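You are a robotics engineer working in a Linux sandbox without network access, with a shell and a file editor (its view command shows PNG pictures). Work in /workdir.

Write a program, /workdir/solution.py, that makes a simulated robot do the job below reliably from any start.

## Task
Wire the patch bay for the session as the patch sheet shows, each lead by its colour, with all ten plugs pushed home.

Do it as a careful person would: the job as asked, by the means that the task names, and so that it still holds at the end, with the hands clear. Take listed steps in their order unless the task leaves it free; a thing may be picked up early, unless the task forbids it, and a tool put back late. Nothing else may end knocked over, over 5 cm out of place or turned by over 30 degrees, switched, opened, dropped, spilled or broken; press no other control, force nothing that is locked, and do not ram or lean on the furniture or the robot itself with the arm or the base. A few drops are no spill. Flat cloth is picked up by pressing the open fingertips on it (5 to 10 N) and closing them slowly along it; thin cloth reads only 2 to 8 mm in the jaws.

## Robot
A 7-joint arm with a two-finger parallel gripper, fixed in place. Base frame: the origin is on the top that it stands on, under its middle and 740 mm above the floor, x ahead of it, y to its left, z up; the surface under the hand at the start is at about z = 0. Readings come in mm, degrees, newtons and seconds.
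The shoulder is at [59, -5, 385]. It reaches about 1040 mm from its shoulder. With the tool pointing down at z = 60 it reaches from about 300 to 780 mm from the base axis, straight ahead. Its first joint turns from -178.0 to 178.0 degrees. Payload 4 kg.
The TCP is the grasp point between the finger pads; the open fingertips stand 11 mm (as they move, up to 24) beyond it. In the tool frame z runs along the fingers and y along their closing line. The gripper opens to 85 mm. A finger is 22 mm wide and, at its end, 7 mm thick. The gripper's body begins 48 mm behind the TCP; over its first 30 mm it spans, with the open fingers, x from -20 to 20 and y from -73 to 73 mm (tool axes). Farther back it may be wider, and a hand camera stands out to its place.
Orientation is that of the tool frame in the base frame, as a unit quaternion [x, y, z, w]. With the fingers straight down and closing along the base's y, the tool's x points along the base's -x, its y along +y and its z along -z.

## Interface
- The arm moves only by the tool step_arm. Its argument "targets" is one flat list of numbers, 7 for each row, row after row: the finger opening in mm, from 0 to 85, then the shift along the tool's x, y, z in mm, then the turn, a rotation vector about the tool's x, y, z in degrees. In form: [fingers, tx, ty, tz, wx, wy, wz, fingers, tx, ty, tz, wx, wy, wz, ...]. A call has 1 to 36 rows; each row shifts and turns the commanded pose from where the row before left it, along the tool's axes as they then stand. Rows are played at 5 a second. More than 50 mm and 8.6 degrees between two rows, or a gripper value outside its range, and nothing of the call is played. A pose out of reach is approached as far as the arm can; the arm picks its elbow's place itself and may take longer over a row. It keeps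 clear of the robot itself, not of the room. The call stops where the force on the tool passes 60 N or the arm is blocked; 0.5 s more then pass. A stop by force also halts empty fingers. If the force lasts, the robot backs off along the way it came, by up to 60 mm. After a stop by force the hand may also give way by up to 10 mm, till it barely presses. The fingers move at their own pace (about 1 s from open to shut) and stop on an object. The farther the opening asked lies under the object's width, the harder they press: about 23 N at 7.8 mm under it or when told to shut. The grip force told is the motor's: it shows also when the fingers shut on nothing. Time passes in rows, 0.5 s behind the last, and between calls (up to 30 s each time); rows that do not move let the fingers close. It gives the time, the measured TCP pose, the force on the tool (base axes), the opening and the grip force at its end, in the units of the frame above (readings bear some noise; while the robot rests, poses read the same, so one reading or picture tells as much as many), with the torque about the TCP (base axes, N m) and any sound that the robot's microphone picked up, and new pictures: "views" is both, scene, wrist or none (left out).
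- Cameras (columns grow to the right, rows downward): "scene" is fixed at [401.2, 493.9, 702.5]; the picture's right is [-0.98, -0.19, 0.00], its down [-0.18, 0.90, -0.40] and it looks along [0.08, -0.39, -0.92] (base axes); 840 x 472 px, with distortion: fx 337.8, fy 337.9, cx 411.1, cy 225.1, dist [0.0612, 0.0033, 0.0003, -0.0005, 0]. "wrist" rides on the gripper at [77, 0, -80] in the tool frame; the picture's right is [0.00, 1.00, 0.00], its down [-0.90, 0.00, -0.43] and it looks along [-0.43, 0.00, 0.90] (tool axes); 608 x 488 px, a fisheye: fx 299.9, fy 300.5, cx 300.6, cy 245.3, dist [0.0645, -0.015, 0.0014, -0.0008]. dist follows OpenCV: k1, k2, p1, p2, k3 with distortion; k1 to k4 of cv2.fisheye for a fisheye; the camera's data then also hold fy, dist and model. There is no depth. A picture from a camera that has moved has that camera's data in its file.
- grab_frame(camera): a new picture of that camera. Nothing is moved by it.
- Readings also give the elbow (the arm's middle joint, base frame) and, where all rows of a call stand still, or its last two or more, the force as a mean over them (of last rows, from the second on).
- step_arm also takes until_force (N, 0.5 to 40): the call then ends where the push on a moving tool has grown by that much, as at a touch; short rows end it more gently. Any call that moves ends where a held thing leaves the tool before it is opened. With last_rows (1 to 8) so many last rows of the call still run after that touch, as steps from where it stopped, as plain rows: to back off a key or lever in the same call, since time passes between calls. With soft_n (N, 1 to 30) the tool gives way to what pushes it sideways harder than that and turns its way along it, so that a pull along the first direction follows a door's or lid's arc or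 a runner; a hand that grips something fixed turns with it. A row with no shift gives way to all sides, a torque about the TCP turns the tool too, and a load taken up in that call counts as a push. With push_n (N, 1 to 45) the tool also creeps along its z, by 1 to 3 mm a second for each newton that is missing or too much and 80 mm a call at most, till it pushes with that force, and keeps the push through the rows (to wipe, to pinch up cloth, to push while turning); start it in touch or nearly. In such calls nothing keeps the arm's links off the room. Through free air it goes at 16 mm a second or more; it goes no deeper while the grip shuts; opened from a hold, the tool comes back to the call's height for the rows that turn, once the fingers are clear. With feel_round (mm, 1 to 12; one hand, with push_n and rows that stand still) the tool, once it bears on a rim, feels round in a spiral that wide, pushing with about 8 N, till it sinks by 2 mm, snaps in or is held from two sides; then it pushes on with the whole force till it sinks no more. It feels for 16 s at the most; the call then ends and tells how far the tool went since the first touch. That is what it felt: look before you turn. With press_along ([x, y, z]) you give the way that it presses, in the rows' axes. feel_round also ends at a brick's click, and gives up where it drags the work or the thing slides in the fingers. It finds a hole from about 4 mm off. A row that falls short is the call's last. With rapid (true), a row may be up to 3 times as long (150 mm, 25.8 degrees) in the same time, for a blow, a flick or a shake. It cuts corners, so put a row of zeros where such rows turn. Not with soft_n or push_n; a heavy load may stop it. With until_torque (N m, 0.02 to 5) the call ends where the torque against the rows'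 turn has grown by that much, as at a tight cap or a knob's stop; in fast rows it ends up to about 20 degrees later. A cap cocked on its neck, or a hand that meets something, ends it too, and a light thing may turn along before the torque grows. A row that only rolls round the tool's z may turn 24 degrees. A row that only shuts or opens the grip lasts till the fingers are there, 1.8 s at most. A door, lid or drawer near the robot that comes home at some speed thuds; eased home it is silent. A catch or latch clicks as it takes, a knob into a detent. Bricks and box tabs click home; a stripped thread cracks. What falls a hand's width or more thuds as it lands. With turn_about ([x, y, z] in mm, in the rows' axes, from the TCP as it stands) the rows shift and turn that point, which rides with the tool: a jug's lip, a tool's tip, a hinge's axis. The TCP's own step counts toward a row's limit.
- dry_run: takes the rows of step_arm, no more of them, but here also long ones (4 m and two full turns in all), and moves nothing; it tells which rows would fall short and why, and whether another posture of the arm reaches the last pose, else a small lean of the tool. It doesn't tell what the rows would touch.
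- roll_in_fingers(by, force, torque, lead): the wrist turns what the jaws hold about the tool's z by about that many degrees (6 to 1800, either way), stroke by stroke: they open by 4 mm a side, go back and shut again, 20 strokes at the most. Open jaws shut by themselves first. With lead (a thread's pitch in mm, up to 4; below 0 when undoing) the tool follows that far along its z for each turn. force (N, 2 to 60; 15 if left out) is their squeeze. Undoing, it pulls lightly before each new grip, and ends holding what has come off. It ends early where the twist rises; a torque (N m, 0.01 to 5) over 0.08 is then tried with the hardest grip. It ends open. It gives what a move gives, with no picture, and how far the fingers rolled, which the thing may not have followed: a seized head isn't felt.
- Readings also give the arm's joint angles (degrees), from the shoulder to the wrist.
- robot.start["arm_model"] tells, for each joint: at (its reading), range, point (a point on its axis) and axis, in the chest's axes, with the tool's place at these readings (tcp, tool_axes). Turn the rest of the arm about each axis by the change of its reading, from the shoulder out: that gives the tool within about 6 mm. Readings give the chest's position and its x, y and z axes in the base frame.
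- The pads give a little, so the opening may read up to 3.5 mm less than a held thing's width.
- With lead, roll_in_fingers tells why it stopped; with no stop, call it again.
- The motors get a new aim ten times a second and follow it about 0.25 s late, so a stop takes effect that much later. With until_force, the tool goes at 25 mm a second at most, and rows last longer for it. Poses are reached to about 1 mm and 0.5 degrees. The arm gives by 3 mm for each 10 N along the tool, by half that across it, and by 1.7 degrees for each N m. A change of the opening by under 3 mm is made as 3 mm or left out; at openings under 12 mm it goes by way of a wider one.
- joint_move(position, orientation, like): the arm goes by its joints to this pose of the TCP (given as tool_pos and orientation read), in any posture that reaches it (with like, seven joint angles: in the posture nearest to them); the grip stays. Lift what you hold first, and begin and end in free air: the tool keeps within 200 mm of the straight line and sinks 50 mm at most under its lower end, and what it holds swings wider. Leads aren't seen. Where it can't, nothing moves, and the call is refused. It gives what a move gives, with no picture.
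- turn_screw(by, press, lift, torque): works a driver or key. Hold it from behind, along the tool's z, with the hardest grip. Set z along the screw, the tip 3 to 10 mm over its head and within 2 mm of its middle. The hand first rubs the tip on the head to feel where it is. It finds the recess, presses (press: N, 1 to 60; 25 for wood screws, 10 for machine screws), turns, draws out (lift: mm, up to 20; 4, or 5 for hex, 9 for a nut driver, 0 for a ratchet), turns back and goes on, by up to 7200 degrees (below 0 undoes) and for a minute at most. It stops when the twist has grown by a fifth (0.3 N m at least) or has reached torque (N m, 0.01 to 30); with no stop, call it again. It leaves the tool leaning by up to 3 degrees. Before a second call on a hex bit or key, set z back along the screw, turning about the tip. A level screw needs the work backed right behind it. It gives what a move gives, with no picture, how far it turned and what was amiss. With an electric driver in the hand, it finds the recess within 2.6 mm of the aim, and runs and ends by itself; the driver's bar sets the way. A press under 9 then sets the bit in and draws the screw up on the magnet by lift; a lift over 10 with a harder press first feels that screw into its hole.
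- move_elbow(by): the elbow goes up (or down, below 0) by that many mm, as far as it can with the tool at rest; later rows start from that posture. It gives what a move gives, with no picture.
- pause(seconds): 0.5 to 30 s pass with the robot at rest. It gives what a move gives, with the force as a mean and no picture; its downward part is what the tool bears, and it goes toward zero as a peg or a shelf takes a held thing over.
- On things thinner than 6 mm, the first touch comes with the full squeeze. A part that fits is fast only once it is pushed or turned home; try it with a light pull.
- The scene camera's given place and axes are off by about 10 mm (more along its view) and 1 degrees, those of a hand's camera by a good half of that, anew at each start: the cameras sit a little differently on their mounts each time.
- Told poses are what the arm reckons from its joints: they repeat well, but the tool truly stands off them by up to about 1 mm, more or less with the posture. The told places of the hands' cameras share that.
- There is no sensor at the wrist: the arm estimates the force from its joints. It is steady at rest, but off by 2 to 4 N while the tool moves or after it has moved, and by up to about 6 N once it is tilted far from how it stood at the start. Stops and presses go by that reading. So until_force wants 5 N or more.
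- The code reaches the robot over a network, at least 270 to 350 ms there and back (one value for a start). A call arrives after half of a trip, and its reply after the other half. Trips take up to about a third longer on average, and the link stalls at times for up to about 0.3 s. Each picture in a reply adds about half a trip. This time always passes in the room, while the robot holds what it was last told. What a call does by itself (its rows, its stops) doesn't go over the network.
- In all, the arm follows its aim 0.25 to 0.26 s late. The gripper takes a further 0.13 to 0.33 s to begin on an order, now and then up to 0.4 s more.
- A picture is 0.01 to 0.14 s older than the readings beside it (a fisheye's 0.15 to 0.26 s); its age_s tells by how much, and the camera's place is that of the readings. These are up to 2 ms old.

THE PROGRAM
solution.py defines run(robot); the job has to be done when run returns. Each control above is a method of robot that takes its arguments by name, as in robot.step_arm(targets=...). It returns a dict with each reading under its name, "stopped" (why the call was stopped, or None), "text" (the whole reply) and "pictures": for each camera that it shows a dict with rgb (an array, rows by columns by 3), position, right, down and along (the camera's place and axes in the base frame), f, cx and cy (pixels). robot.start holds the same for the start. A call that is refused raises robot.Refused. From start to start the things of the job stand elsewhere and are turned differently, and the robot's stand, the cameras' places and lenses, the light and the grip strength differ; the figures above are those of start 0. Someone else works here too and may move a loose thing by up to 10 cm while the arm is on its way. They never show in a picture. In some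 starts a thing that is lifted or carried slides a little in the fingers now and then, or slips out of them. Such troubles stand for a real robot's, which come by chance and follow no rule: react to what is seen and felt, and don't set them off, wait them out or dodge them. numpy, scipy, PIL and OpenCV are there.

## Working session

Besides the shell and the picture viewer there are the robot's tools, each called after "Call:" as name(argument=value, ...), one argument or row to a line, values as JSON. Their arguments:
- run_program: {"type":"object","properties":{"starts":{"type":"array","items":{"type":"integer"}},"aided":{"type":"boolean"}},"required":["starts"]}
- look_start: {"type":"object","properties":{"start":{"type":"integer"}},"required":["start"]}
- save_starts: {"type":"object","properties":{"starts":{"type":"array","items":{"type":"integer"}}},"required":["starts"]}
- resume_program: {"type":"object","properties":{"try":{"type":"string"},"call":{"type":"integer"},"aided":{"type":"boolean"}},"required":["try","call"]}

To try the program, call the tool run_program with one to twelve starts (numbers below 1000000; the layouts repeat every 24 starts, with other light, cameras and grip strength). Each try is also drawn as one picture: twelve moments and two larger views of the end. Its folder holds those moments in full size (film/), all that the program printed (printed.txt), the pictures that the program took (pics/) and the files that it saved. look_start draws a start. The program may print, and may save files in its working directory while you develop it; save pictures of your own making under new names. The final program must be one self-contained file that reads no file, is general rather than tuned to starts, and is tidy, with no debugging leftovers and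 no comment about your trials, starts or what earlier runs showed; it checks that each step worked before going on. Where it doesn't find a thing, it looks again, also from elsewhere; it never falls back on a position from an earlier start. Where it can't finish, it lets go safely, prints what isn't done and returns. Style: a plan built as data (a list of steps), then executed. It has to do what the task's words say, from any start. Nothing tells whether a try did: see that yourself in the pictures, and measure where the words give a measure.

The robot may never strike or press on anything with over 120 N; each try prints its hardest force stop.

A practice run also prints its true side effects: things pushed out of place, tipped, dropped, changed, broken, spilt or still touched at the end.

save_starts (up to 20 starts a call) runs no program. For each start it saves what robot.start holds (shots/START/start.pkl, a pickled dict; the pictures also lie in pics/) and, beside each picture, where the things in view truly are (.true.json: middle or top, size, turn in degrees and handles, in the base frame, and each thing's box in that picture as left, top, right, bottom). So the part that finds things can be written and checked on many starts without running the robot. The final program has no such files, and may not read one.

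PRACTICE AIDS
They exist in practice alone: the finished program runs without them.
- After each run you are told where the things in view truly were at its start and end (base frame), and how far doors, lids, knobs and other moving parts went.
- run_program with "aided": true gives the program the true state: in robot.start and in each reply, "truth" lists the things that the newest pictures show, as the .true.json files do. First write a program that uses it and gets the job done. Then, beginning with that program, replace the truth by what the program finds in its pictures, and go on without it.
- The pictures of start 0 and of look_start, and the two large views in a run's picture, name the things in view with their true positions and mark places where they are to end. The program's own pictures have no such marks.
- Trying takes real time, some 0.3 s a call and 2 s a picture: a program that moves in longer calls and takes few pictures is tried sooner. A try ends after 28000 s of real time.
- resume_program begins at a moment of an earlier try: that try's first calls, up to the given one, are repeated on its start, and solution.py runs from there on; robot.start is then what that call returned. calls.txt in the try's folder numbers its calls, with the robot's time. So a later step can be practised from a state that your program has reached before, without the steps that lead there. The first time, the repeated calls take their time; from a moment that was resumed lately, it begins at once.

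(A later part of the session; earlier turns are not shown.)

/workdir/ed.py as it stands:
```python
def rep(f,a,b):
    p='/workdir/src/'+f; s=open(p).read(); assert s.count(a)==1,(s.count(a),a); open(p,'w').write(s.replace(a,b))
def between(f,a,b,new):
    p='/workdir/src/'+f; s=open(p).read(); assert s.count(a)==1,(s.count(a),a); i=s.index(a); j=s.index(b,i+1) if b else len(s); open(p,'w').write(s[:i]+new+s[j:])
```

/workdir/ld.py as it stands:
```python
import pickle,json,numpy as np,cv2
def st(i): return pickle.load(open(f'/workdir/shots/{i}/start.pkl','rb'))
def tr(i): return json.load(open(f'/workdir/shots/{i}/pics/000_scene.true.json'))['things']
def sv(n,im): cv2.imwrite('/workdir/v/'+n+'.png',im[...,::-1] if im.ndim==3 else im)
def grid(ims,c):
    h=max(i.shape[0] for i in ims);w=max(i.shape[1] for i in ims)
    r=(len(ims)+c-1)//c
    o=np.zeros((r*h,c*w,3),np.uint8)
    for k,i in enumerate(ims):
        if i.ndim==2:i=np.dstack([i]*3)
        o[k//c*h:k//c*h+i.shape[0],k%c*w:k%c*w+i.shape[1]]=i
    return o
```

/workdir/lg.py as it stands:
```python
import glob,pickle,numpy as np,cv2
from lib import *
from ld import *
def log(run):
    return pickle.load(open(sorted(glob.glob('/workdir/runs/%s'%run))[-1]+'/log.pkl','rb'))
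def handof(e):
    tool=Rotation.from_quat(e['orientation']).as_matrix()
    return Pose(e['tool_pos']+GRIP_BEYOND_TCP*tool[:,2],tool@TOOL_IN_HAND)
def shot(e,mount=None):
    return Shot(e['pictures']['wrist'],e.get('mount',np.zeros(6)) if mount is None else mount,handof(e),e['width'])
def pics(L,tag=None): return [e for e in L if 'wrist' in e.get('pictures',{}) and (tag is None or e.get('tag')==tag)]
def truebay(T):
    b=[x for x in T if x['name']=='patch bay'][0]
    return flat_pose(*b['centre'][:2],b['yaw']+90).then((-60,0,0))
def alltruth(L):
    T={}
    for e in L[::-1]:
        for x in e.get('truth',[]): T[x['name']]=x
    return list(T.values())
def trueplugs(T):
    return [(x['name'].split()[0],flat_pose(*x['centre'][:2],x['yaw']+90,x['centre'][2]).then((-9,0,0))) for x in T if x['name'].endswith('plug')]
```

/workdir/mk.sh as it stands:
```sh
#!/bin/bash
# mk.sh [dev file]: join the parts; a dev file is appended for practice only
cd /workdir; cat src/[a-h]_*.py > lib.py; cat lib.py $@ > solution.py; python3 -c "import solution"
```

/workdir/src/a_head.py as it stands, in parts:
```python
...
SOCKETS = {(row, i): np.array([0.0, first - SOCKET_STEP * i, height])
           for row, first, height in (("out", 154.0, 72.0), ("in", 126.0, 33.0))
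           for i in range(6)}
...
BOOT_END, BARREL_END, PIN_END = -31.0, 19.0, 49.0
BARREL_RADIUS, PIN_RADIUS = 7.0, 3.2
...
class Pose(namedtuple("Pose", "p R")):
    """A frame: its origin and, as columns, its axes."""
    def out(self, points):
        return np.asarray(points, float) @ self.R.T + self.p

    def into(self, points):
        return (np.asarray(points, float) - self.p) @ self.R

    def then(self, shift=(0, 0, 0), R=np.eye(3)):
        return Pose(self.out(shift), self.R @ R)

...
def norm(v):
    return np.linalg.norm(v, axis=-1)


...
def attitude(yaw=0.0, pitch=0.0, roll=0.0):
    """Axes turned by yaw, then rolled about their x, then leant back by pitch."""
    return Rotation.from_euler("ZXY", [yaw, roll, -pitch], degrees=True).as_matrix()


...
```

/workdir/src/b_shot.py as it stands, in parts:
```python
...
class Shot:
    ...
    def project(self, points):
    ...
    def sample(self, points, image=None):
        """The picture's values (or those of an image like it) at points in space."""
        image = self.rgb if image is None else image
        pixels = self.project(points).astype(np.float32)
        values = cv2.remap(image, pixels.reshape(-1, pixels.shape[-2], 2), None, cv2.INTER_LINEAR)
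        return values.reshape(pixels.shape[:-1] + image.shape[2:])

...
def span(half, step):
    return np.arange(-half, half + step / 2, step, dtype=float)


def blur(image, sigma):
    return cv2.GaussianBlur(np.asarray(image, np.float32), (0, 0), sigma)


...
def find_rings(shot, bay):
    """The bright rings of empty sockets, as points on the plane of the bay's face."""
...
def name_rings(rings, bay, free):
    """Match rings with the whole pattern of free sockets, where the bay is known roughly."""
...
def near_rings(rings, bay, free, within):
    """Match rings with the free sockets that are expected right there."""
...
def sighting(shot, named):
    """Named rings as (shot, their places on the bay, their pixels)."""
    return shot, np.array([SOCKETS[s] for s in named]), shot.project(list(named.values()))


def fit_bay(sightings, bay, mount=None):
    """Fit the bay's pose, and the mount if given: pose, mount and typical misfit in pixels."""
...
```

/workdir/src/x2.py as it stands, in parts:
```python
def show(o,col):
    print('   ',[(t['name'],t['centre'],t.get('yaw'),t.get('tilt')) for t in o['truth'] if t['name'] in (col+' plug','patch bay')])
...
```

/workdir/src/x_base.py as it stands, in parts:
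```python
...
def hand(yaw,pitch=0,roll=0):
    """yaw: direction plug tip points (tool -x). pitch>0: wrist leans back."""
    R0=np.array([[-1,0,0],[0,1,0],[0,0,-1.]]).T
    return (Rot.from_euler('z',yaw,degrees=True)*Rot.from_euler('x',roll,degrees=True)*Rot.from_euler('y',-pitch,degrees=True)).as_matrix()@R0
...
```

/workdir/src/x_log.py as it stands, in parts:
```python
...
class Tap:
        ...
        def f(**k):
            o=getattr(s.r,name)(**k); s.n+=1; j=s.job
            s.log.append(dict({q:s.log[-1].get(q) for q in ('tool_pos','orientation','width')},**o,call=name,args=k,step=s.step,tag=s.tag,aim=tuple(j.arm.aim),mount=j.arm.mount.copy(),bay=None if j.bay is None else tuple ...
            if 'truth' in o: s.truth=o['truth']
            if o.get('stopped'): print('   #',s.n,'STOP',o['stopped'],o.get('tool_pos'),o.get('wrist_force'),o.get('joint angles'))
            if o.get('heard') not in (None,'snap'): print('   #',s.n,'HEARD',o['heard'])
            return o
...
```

View /workdir/v/a.png

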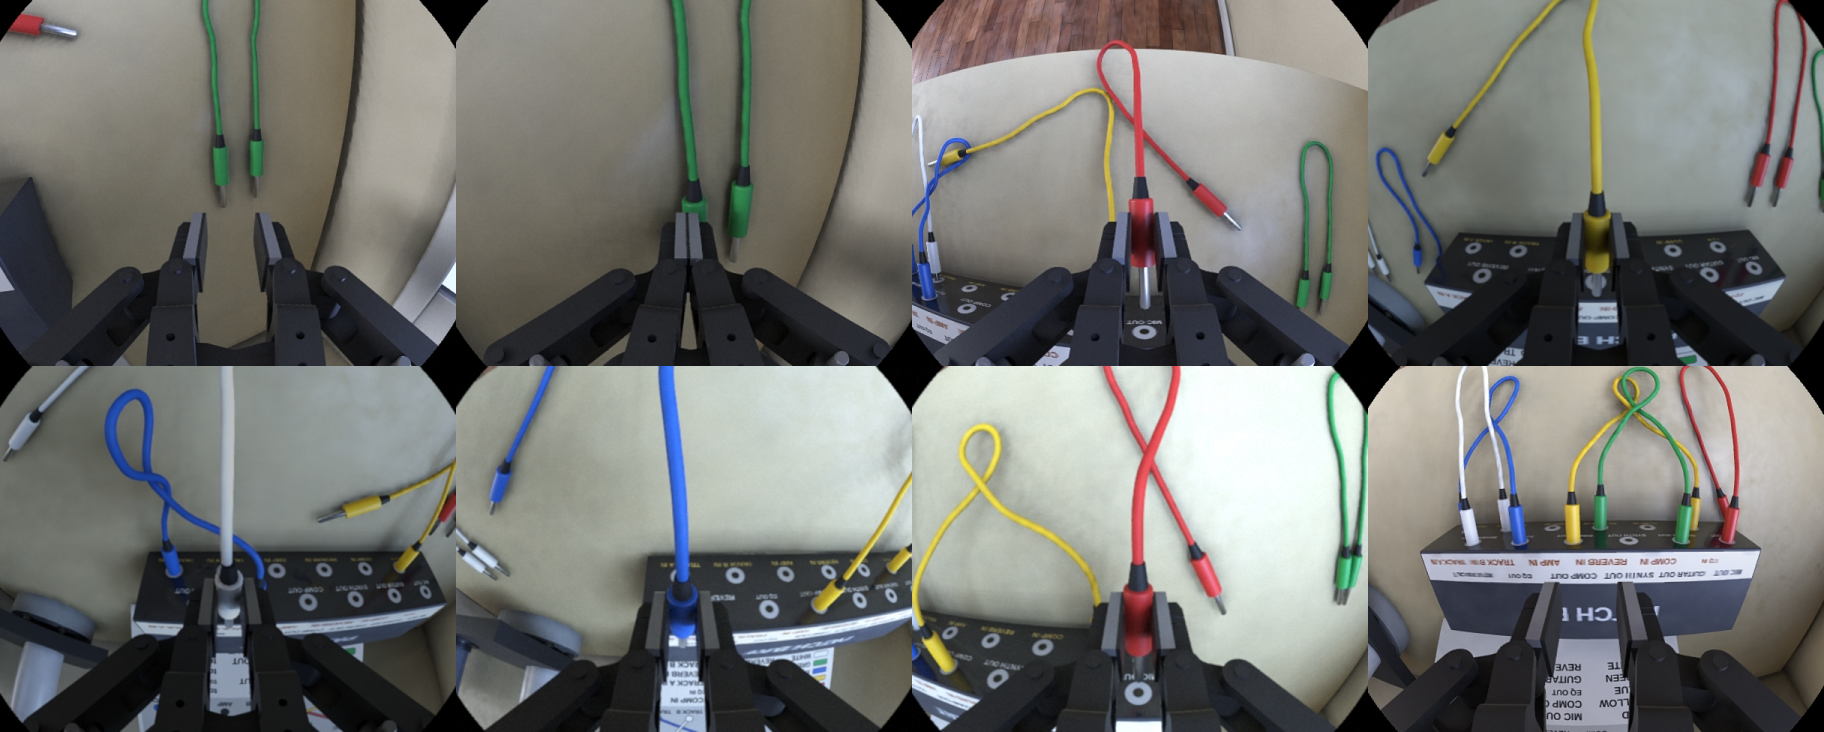

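```bash
cd /workdir && cat > t10.py <<'E'
from lg import *
np.set_printoptions(precision=1,suppress=True,linewidth=200)
for s in (0,4,9,14):
    L=log('013_start%d'%s); print('start',s,L[-1]['mount'])
    for n,e in enumerate(L):
        if e.get('tag') in ('grip','standoff') and e['width']>12:
            h=handof(e); H=Pose(*e['held'])
            T=[x for x in e['truth'] if x['name'].endswith('plug') and norm(h.into(x['centre'])-[14,0,0])<15]
            if not T: continue
            x=T[0]; P=h.then(*H)
            print(' ',n,e['tag'],'held',H.p[::2],'true-held',P.into(x['centre'])-[9,0,0],x['tilt'],x['foot_top_z'],end='\n' if e['tag']=='grip' and L[n+3].get('tag')!='standoff' else '')
            if e['tag']=='standoff':
                r=[f for f in L[n:n+12] if f.get('tag')=='relax']
                print(' tip at home',r and Pose(*r[0]['bay']).into(handof(r[0]).out(H.out(49*X)))-SOCKETS[e['step'][1]])
E
python3 t10.py
```

```text
start 0 [ 0.2 -3.4 15.3 -0.  -0.2  0.2]
  13 grip held [ 5.  -0.9] true-held [-0.4 -0.3  0. ] 90 [0.0, 14.0]  16 standoff held [ 5.  -0.9] true-held [-0.4 -0.3 -0. ] 90 [64.0, 79.0] tip at home [30.2  0.1 -1.3]
  28 grip held [ 5.3 -0.9] true-held [-1.5 -0.1 -0. ] 90 [-3.0, 17.0]  31 standoff held [ 5.3 -0.9] true-held [-1.4  0.1 -0.1] 90 [25.0, 44.0] tip at home [30.  -0.  -0.3]
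  42 grip held [ 5.3 -7.5] true-held [-1. -0. -0.] 90 [0.0, 14.0]
  53 grip held [ 4.2 -0.4] true-held [-0.5 -0.4  0. ] 90 [0.0, 14.0]  56 standoff held [ 4.2 -0.4] true-held [-0.7 -0.2  0.3] 90 [65.0, 79.0] tip at home [31.1  0.1 -1.2]
  67 grip held [ 5.4 -2.9] true-held [-1.9 -0.3  0. ] 90 [0.0, 14.0]  70 standoff held [ 5.4 -2.9] true-held [-1.2  0.2 -0. ] 90 [26.0, 45.0] tip at home [30.8  0.1 -1.3]
  82 grip held [4.7 0. ] true-held [-1.   0.8  0. ] 90 [-1.0, 15.0]  85 standoff held [4.7 0. ] true-held [-0.8 -0.   0.2] 90 [63.0, 80.0] tip at home [31.5  0.1 -1.6]
  96 grip held [ 5.4 -2.7] true-held [-0.9 -0.2  0.2] 90 [0.0, 14.0]  99 standoff held [ 5.4 -2.7] true-held [-0.8  0.   1.6] 95 [62.0, 85.0] tip at home []
  115 grip held [ 5.2 -2.1] true-held [-2.2 -0.3  0. ] 90 [0.0, 14.0]  118 standoff held [ 5.2 -2.1] true-held [-1.8  0.3  0.7] 91 [25.0, 43.0] tip at home [31.7 -0.3 -1.8]
start 4 [-1.1  0.6  2.1 -0.2 -0.4  0.3]
  13 grip held [ 5.7 -0.7] true-held [ 0.9 -0.1 -0. ] 90 [0.0, 14.0]
  22 grip held [4.5 0. ] true-held [-0.3  0.1  0. ] 90 [0.0, 14.0]  25 standoff held [4.5 0. ] true-held [ 0.4 -0.1  0.3] 90 [25.0, 40.0] tip at home [32.7 -0.2 -0.6]
  37 grip held [ 4.6 -1.1] true-held [0.3 0.4 0. ] 90 [0.0, 14.0]  40 standoff held [ 4.6 -1.1] true-held [-0.1 -0.3 -0.3] 90 [26.0, 40.0] tip at home [30.9  0.2 -1.4]
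  52 grip held [ 5.9 -0.4] true-held [ 0.2  0.2 -0. ] 90 [0.0, 15.0]  55 standoff held [ 5.9 -0.4] true-held [ 0.1 -0.1 -0.4] 90 [65.0, 80.0] tip at home [30.7  0.2 -1.2]
  66 grip held [ 4.5 -7.4] true-held [-2.7  0.  -0. ] 90 [0.0, 14.0]
  77 grip held [ 5.6 -0.8] true-held [-1.1  0.8  0. ] 90 [-1.0, 15.0]  80 standoff held [ 5.6 -0.8] true-held [-1.  -0.2  0.4] 90 [63.0, 80.0] tip at home [32.7  0.1 -1.7]
  93 grip held [ 5.8 -3. ] true-held [ 0.6 -0.1  0. ] 90 [0.0, 14.0]  96 standoff held [ 5.8 -3. ] true-held [-0.4 -0.1  0.6] 90 [65.0, 81.0] tip at home [32.7  0.  -1.1]
  123 grip held [ 5.5 -5.9] true-held [-0.4 -0.3 -0.2] 90 [0.0, 14.0]  126 standoff held [ 5.5 -5.9] true-held [-0.4 -0.1 -0.9] 90 [62.0, 80.0] tip at home [37.3  3.4  6.4]
  143 grip held [ 4.5 -7.1] true-held [-1.  -0.4  0.1] 90 [-3.0, 17.0]  146 standoff held [ 4.5 -7.1] true-held [-0.6 -0.2  0.4] 90 [23.0, 43.0] tip at home [32.4  0.4 -0.9]
start 9 [ 3.4  1.9 20.9 -0.3 -0.5  0.5]
  13 grip held [ 5.4 -0.5] true-held [-0.5  0.5  0. ] 90 [0.0, 14.0]  16 standoff held [ 5.4 -0.5] true-held [-0.4  0.9 -0.1] 90 [65.0, 79.0] tip at home [31.6  0.2 -1. ]
  28 grip held [ 5.3 -0.7] true-held [-1.8  0.4  0. ] 90 [-3.0, 16.0]  31 standoff held [ 5.3 -0.7] true-held [-0.8  0.1  0.4] 90 [24.0, 43.0] tip at home [31.3  0.1 -1.3]
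  44 grip held [ 5.2 -5.6] true-held [-0.4 -0.2  0.2] 90 [0.0, 14.0]  47 standoff held [ 5.2 -5.6] true-held [-0.8  1.   1. ] 91 [24.0, 43.0] tip at home [29.5  0.1 -0.7]
  60 grip held [ 5.3 -0.1] true-held [-1.4  0.6  0. ] 90 [-1.0, 15.0]  63 standoff held [ 5.3 -0.1] true-held [-0.5  0.1  0.2] 90 [64.0, 80.0] tip at home [29.6  0.2 -1. ]
  73 grip held [ 5.4 -4.7] true-held [-2.2  0.5 -0. ] 90 [0.0, 14.0]  76 standoff held [ 5.4 -4.7] true-held [-2.5  0.3  0.1] 90 [26.0, 45.0] tip at home [32.3 -0.  -1.9]
  89 grip held [4.6 0.3] true-held [-2.1  1.  -0. ] 90 [-3.0, 17.0]  92 standoff held [4.6 0.3] true-held [-0.6  0.9  0.2] 90 [62.0, 82.0] tip at home [31.   0.3 -1.5]
  104 grip held [ 4.9 -0.1] true-held [ 0.3  0.4 -0. ] 90 [0.0, 14.0]  107 standoff held [ 4.9 -0.1] true-held [-0.1  0.7 -0.1] 90 [65.0, 79.0] tip at home [30.2  0.2 -1.2]
  142 grip held [ 4.9 -5. ] true-held [ 0.  -0.1  0.2] 90 [0.0, 14.0]  145 standoff held [ 4.9 -5. ] true-held [-0.2  0.9 -0.2] 90 [64.0, 81.0] tip at home [30.3  0.3 -0.9]
  161 grip held [ 5.2 -6.1] true-held [-2.5 -0.2 -0. ] 90 [-3.0, 17.0]  164 standoff held [ 5.2 -6.1] true-held [-1.8  0.4  0.3] 90 [24.0, 44.0] tip at home [32.5 -0.2 -2.2]
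start 14 [-1.6  2.7  2.8  0.4 -0.5  0.2]
  13 grip held [ 5.6 -0.6] true-held [-1.2  0.6  0. ] 90 [0.0, 14.0]
  22 grip held [ 4.8 -1.8] true-held [-0.8  0.5 -0. ] 90 [0.0, 14.0]  25 standoff held [ 4.8 -1.8] true-held [-0.5  0.2  0.2] 90 [26.0, 41.0] tip at home [31.3  0.6 -1.3]
  37 grip held [ 5.1 -0.1] true-held [-2.2 -0.1  0. ] 90 [0.0, 14.0]  40 standoff held [ 5.1 -0.1] true-held [-1.3  0.5  0.1] 90 [26.0, 40.0] tip at home [30.   0.3 -1.3]
  52 grip held [ 4.3 -3.2] true-held [-2.3 -0.1  0.1] 90 [-1.0, 15.0]  55 standoff held [ 4.3 -3.2] true-held [-1.6  0.6  0.7] 90 [63.0, 80.0] tip at home [32.9  0.6 -1.9]
  66 grip held [ 4.1 -1.8] true-held [-1.8  0.7 -0. ] 90 [0.0, 14.0]  69 standoff held [ 4.1 -1.8] true-held [-1.7  0.4  0.8] 91 [27.0, 47.0] tip at home [26.4  1.  -2.9]
  84 grip held [ 4.9 -0.6] true-held [-2.4 -0.7 -0. ] 90 [-3.0, 17.0]  87 standoff held [ 4.9 -0.6] true-held [-1.4  0.  -0.3] 90 [63.0, 82.0] tip at home [34.1  0.7 -0.8]
  98 grip held [ 5.7 -5.3] true-held [-2.  -0.1 -0. ] 90 [-1.0, 15.0]
  107 grip held [ 4.9 -0.5] true-held [-1.2  0.4  0. ] 89 [-1.0, 16.0]  110 standoff held [ 4.9 -0.5] true-held [-2.3  0.4  0.1] 89 [25.0, 42.0] tip at home [30.8  0.8 -1.5]
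```

```bash
cd /workdir && python3 - <<'E'
from ed import *
rep('a_head.py','(("out", 154.0, 72.0), ("in", 126.0, 33.0))','(("out", 154.0, 71.0), ("in", 126.0, 32.0))')
E
./mk.sh; cat >> lg.py <<'E'
def recal(L):
    P=pics(L)[2:6]; bay=Pose(*P[0]['bay']); S=[]; m=np.zeros(6)
    for k,e in enumerate(P):
        sh=shot(e,m); r=find_rings(sh,bay)
        n=name_rings(r,bay,list(SOCKETS)) if k==0 else near_rings(r,bay,list(SOCKETS),20)
        if n: S.append(sighting(sh,n))
        bay,m,f=fit_bay(S,bay,m)
    return bay,m,f
E
cat > t11.py <<'E'
from lg import *
np.set_printoptions(precision=2,suppress=True,linewidth=200)
ims=[]
def arc(x,r,a,b): t=np.radians(np.linspace(a,b,15)); return np.c_[np.full(15,x),r*np.sin(t),r*np.cos(t)]
for s,ns in ((0,(13,16,96,99)),(4,(52,77,80)),(9,(13,76,107))):
    L=log('013_start%d'%s); bay,m,f=recal(L); print(s,m,f,L[-1]['mount'])
    for n in ns:
        e=L[n]; sh=shot(e,m); P=handof(e).then(*Pose(*e['held'])).then((-.7,0,0))
        c=sh.project(P.p).astype(int); x0,y0=c[0]-30,c[1]-90
        im=cv2.resize((255*(sh.rgb[y0:y0+220,x0:x0+60]/255)**.7).astype(np.uint8),None,fx=3,fy=3,interpolation=cv2.INTER_CUBIC)
        for a in (arc(-31,2.5,-70,70),arc(-19,4.5,-70,70),arc(-19,7,100,260),arc(19,7,-70,70),arc(49,3.2,-70,70)):
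            for q in sh.project(P.out(a)): cv2.circle(im,tuple(((q-[x0,y0]+.5)*3-.5).round().astype(int)),1,(255,0,255),-1)
        ims.append(im)
sv('a',grid(ims,10))
E
python3 t11.py
```

```text
0 [ 0.29 -3.68 15.98  0.04 -0.25  0.23] 0.300061099508639 [ 0.22 -3.38 15.31 -0.05 -0.24  0.21]
4 [-0.94  0.28  2.81 -0.13 -0.41  0.34] 0.4557657186795496 [-1.15  0.63  2.11 -0.2  -0.38  0.33]
9 [ 3.44  1.74 21.62 -0.13 -0.48  0.51] 0.361308258478482 [ 3.4   1.95 20.89 -0.25 -0.47  0.51]
```

View /workdir/v/a.png

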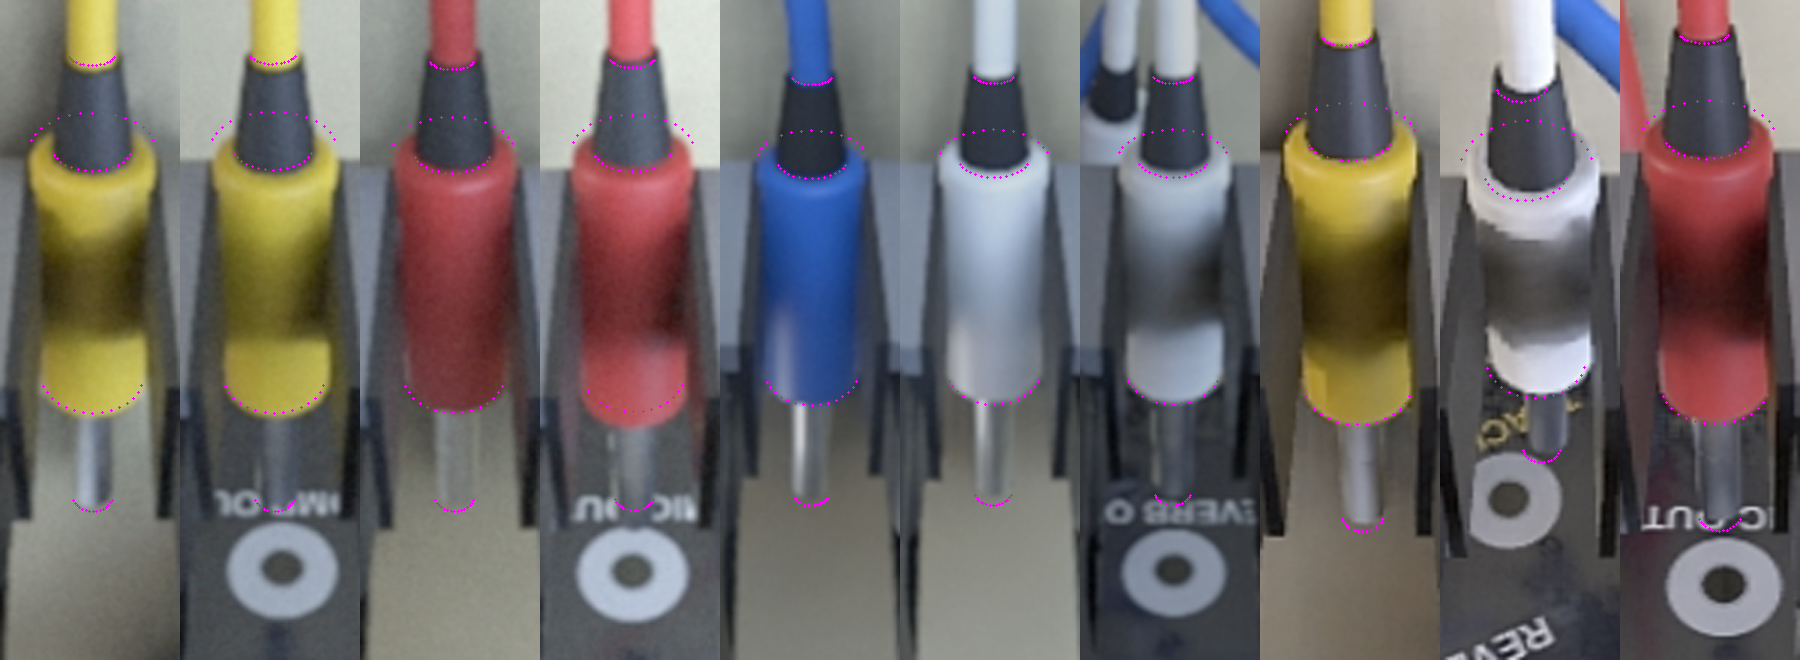

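```bash
cd /workdir && cat >> src/d_plug.py <<'E'
def slipped(held, slide, pivot):
    """A plug's pose in the hand after it slid along itself and tipped up about the pads."""
    middle = held.into(np.zeros(3)) * X
    return held.then(middle, attitude(0, pivot)).then(slide * X - middle)


def measure_slip(shot, held):
    """How a held plug has slid and pivoted, from three of its rims; None if they don't show."""
    rims = ((BOOT_END, 2.5, -1), (-BARREL_END, 4.5, 1), (BARREL_END, BARREL_RADIUS, -1))
    angles = np.radians(np.linspace(-55, 55, 12))
    arcs = np.array([np.c_[np.full(12, x), r * np.sin(angles), r * np.cos(angles)]
                     for x, r, _ in rims])
    slope = np.gradient(blur(np.log(shot.rgb + 20), 1), axis=0)

    def best(slides, pivots):
        slips = list(itertools.product(slides, pivots))
        points = shot.hand.out([slipped(held, *slip).out(arcs) for slip in slips])
        change = shot.sample(points, slope).mean(2)
        right_way = change.max(-1) * (rims[1][2] > 0) * (0, 1, 0) - change.min(-1) * (1, 0, 0)
        score = np.sqrt(np.maximum(right_way + norm(change) * (0, 0, 1), 0))
        k = score.sum(1).argmax()
        return np.array(slips[k]), score[k]

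    slip, _ = best(span(9, 0.5), span(20, 1))
    slip, score = best(slip[0] + span(0.6, 0.1), slip[1] + span(1.2, 0.2))
    return slip, score


E
./mk.sh; cat > t12.py <<'E'
from lg import *
import time
np.set_printoptions(precision=2,suppress=True,linewidth=200)
for s in (0,4,9,14):
    L=log('013_start%d'%s); bay,m,f=recal(L); print('\nstart',s,end='')
    for n,e in enumerate(L):
        if e.get('tag') in ('grip','high','standoff') and e['width']>12:
            h=handof(e); H=Pose(*e['held'])
            T=[x for x in e['truth'] if x['name'].endswith('plug') and norm(h.into(x['centre'])-[14,0,0])<15]
            t=time.time(); sl,sc=measure_slip(shot(e,m),H)
            if e['tag']=='grip': print('\n %3d %6s'%(n,e['step'][0]),end='')
            print('| %4.1f %4.1f (%.2f) true %4.1f %d'%(*sl,sc.min(),h.then(*H).into(T[0]['centre'])[0]-9,T[0]['tilt']-90),end=' ')
print(time.time()-t)
E
python3 t12.py
```

```text
start 0
  13 yellow| -0.0  0.4 (0.41) true -0.4 0 | -0.3 -0.6 (0.40) true -0.1 0 |  0.2  0.6 (0.49) true -0.4 0 
  28 yellow| -1.5 -0.4 (0.29) true -1.5 0 | -0.7  0.4 (0.46) true -1.1 0 | -1.3  0.8 (0.43) true -1.4 0 
  42   blue| -1.5 -0.4 (0.41) true -1.0 0 | -0.8  3.2 (0.39) true -0.8 4 
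  53   blue| -0.4  0.6 (0.38) true -0.5 0 | -0.9 -0.2 (0.42) true -0.9 0 | -0.3  1.2 (0.41) true -0.7 0 
  67  white| -1.1  0.8 (0.49) true -1.9 0 | -0.9  0.2 (0.49) true -1.6 0 | -1.8  0.2 (0.46) true -1.2 0 
  82  white| -0.6  0.2 (0.31) true -1.0 0 | -0.6 -0.0 (0.46) true -0.6 0 | -0.5  0.6 (0.51) true -0.8 0 
  96    red| -0.9  0.4 (0.42) true -0.9 0 | -0.0  6.0 (0.38) true -1.0 5 |  0.3  6.6 (0.40) true -0.8 5 
 115    red| -1.9 -0.2 (0.44) true -2.2 0 | -0.6  2.4 (0.36) true -1.7 1 | -1.5  1.2 (0.37) true -1.8 1 
start 4
  13 yellow| -0.0 -0.2 (0.41) true  0.9 0 |  0.3  0.4 (0.44) true  0.7 0 
  22 yellow| -0.8 -0.4 (0.35) true -0.3 0 | -0.5  0.6 (0.48) true -0.3 0 | -0.2  0.6 (0.41) true  0.4 0 
  37   blue| -0.6 -0.4 (0.40) true  0.3 0 | -0.3 -0.0 (0.41) true  0.0 0 | -0.2 -0.0 (0.38) true -0.1 0 
  52   blue| -0.7 -0.4 (0.33) true  0.2 0 | -0.4 -0.4 (0.39) true -0.0 0 |  0.1  0.2 (0.41) true  0.1 0 
  66  white| -2.0  0.2 (0.40) true -2.7 0 | -2.5  1.0 (0.48) true -2.7 0 
  77  white| -1.2  0.8 (0.43) true -1.1 0 | -1.0  0.6 (0.50) true -1.2 0 | -1.1  1.0 (0.52) true -1.0 0 
  93    red| -0.8 -0.4 (0.40) true  0.6 0 | -0.5  0.6 (0.38) true -0.4 0 | -0.0  1.2 (0.40) true -0.4 0 
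 123  green| -0.8 -0.8 (0.32) true -0.4 0 |  0.8  7.0 (0.40) true  0.5 0 | -1.0 -0.4 (0.41) true -0.4 0 
 143  green| -1.0 -1.2 (0.37) true -1.0 0 | -0.6  0.2 (0.34) true -0.9 -1 | -0.3  0.8 (0.36) true -0.6 0 
start 9
  13 yellow| -0.6 -0.0 (0.47) true -0.5 0 | -0.8 -0.4 (0.49) true -0.8 0 | -1.2 -0.0 (0.50) true -0.4 0 
  28 yellow| -1.8 -0.4 (0.34) true -1.8 0 | -1.4  0.6 (0.49) true -0.4 0 | -1.3  0.6 (0.44) true -0.8 0 
  44   blue| -0.2  0.6 (0.38) true -0.4 0 | -0.2  0.8 (0.41) true -0.7 0 |  0.1  0.8 (0.40) true -0.8 1 
  60   blue| -1.2 -0.0 (0.36) true -1.4 0 | -0.8  0.6 (0.37) true -0.4 0 | -0.7  0.8 (0.39) true -0.5 0 
  73  white| -1.8  0.2 (0.47) true -2.2 0 | -1.8  0.2 (0.53) true -2.5 0 | -1.9  0.2 (0.51) true -2.5 0 
  89  white| -1.4 -0.2 (0.42) true -2.1 0 | -0.9  0.2 (0.53) true -0.5 0 | -0.8  0.2 (0.53) true -0.6 0 
 104    red| -0.7 -0.6 (0.42) true  0.3 0 | -0.6  0.2 (0.38) true -0.2 0 | -0.9 -0.0 (0.45) true -0.1 0 
 142  green| -0.4 -0.4 (0.42) true  0.0 0 |  2.9 16.4 (0.38) true  0.4 0 |  0.2  0.6 (0.39) true -0.2 0 
 161  green| -3.1 -1.0 (0.14) true -2.5 0 | -1.9 -0.4 (0.40) true -2.6 0 | -1.5  0.2 (0.41) true -1.8 0 
start 14
  13 yellow| -0.8  0.2 (0.47) true -1.2 0 | -1.0  0.2 (0.47) true -1.4 0 
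  22 yellow| -0.1 -0.0 (0.48) true -0.8 0 | -0.4 -0.0 (0.51) true -0.6 0 | -0.4 -0.0 (0.47) true -0.5 0 
  37   blue| -0.7  0.2 (0.37) true -2.2 0 | -0.5  2.2 (0.41) true -1.6 0 | -0.9  0.2 (0.39) true -1.3 0 
  52   blue| -0.9 -0.0 (0.36) true -2.3 0 | -0.8  0.4 (0.42) true -1.1 0 | -0.7  0.6 (0.42) true -1.6 0 
  66  white| -0.4  0.8 (0.57) true -1.8 0 | -0.2  1.8 (0.53) true -2.1 1 | -0.4  1.8 (0.54) true -1.7 1 
  84  white| -0.7 -0.2 (0.45) true -2.4 0 | -0.9  0.4 (0.54) true -1.6 0 | -0.9  1.0 (0.55) true -1.4 0 
  98    red| -2.1  2.8 (0.36) true -2.0 0 | -2.1  3.8 (0.41) true -2.0 0 
 107    red| -0.9 -0.2 (0.36) true -1.2 -1 | -0.8 -0.6 (0.42) true -1.6 -1 | -0.9 -0.0 (0.37) true -2.3 -1 0.05334067344665527
```

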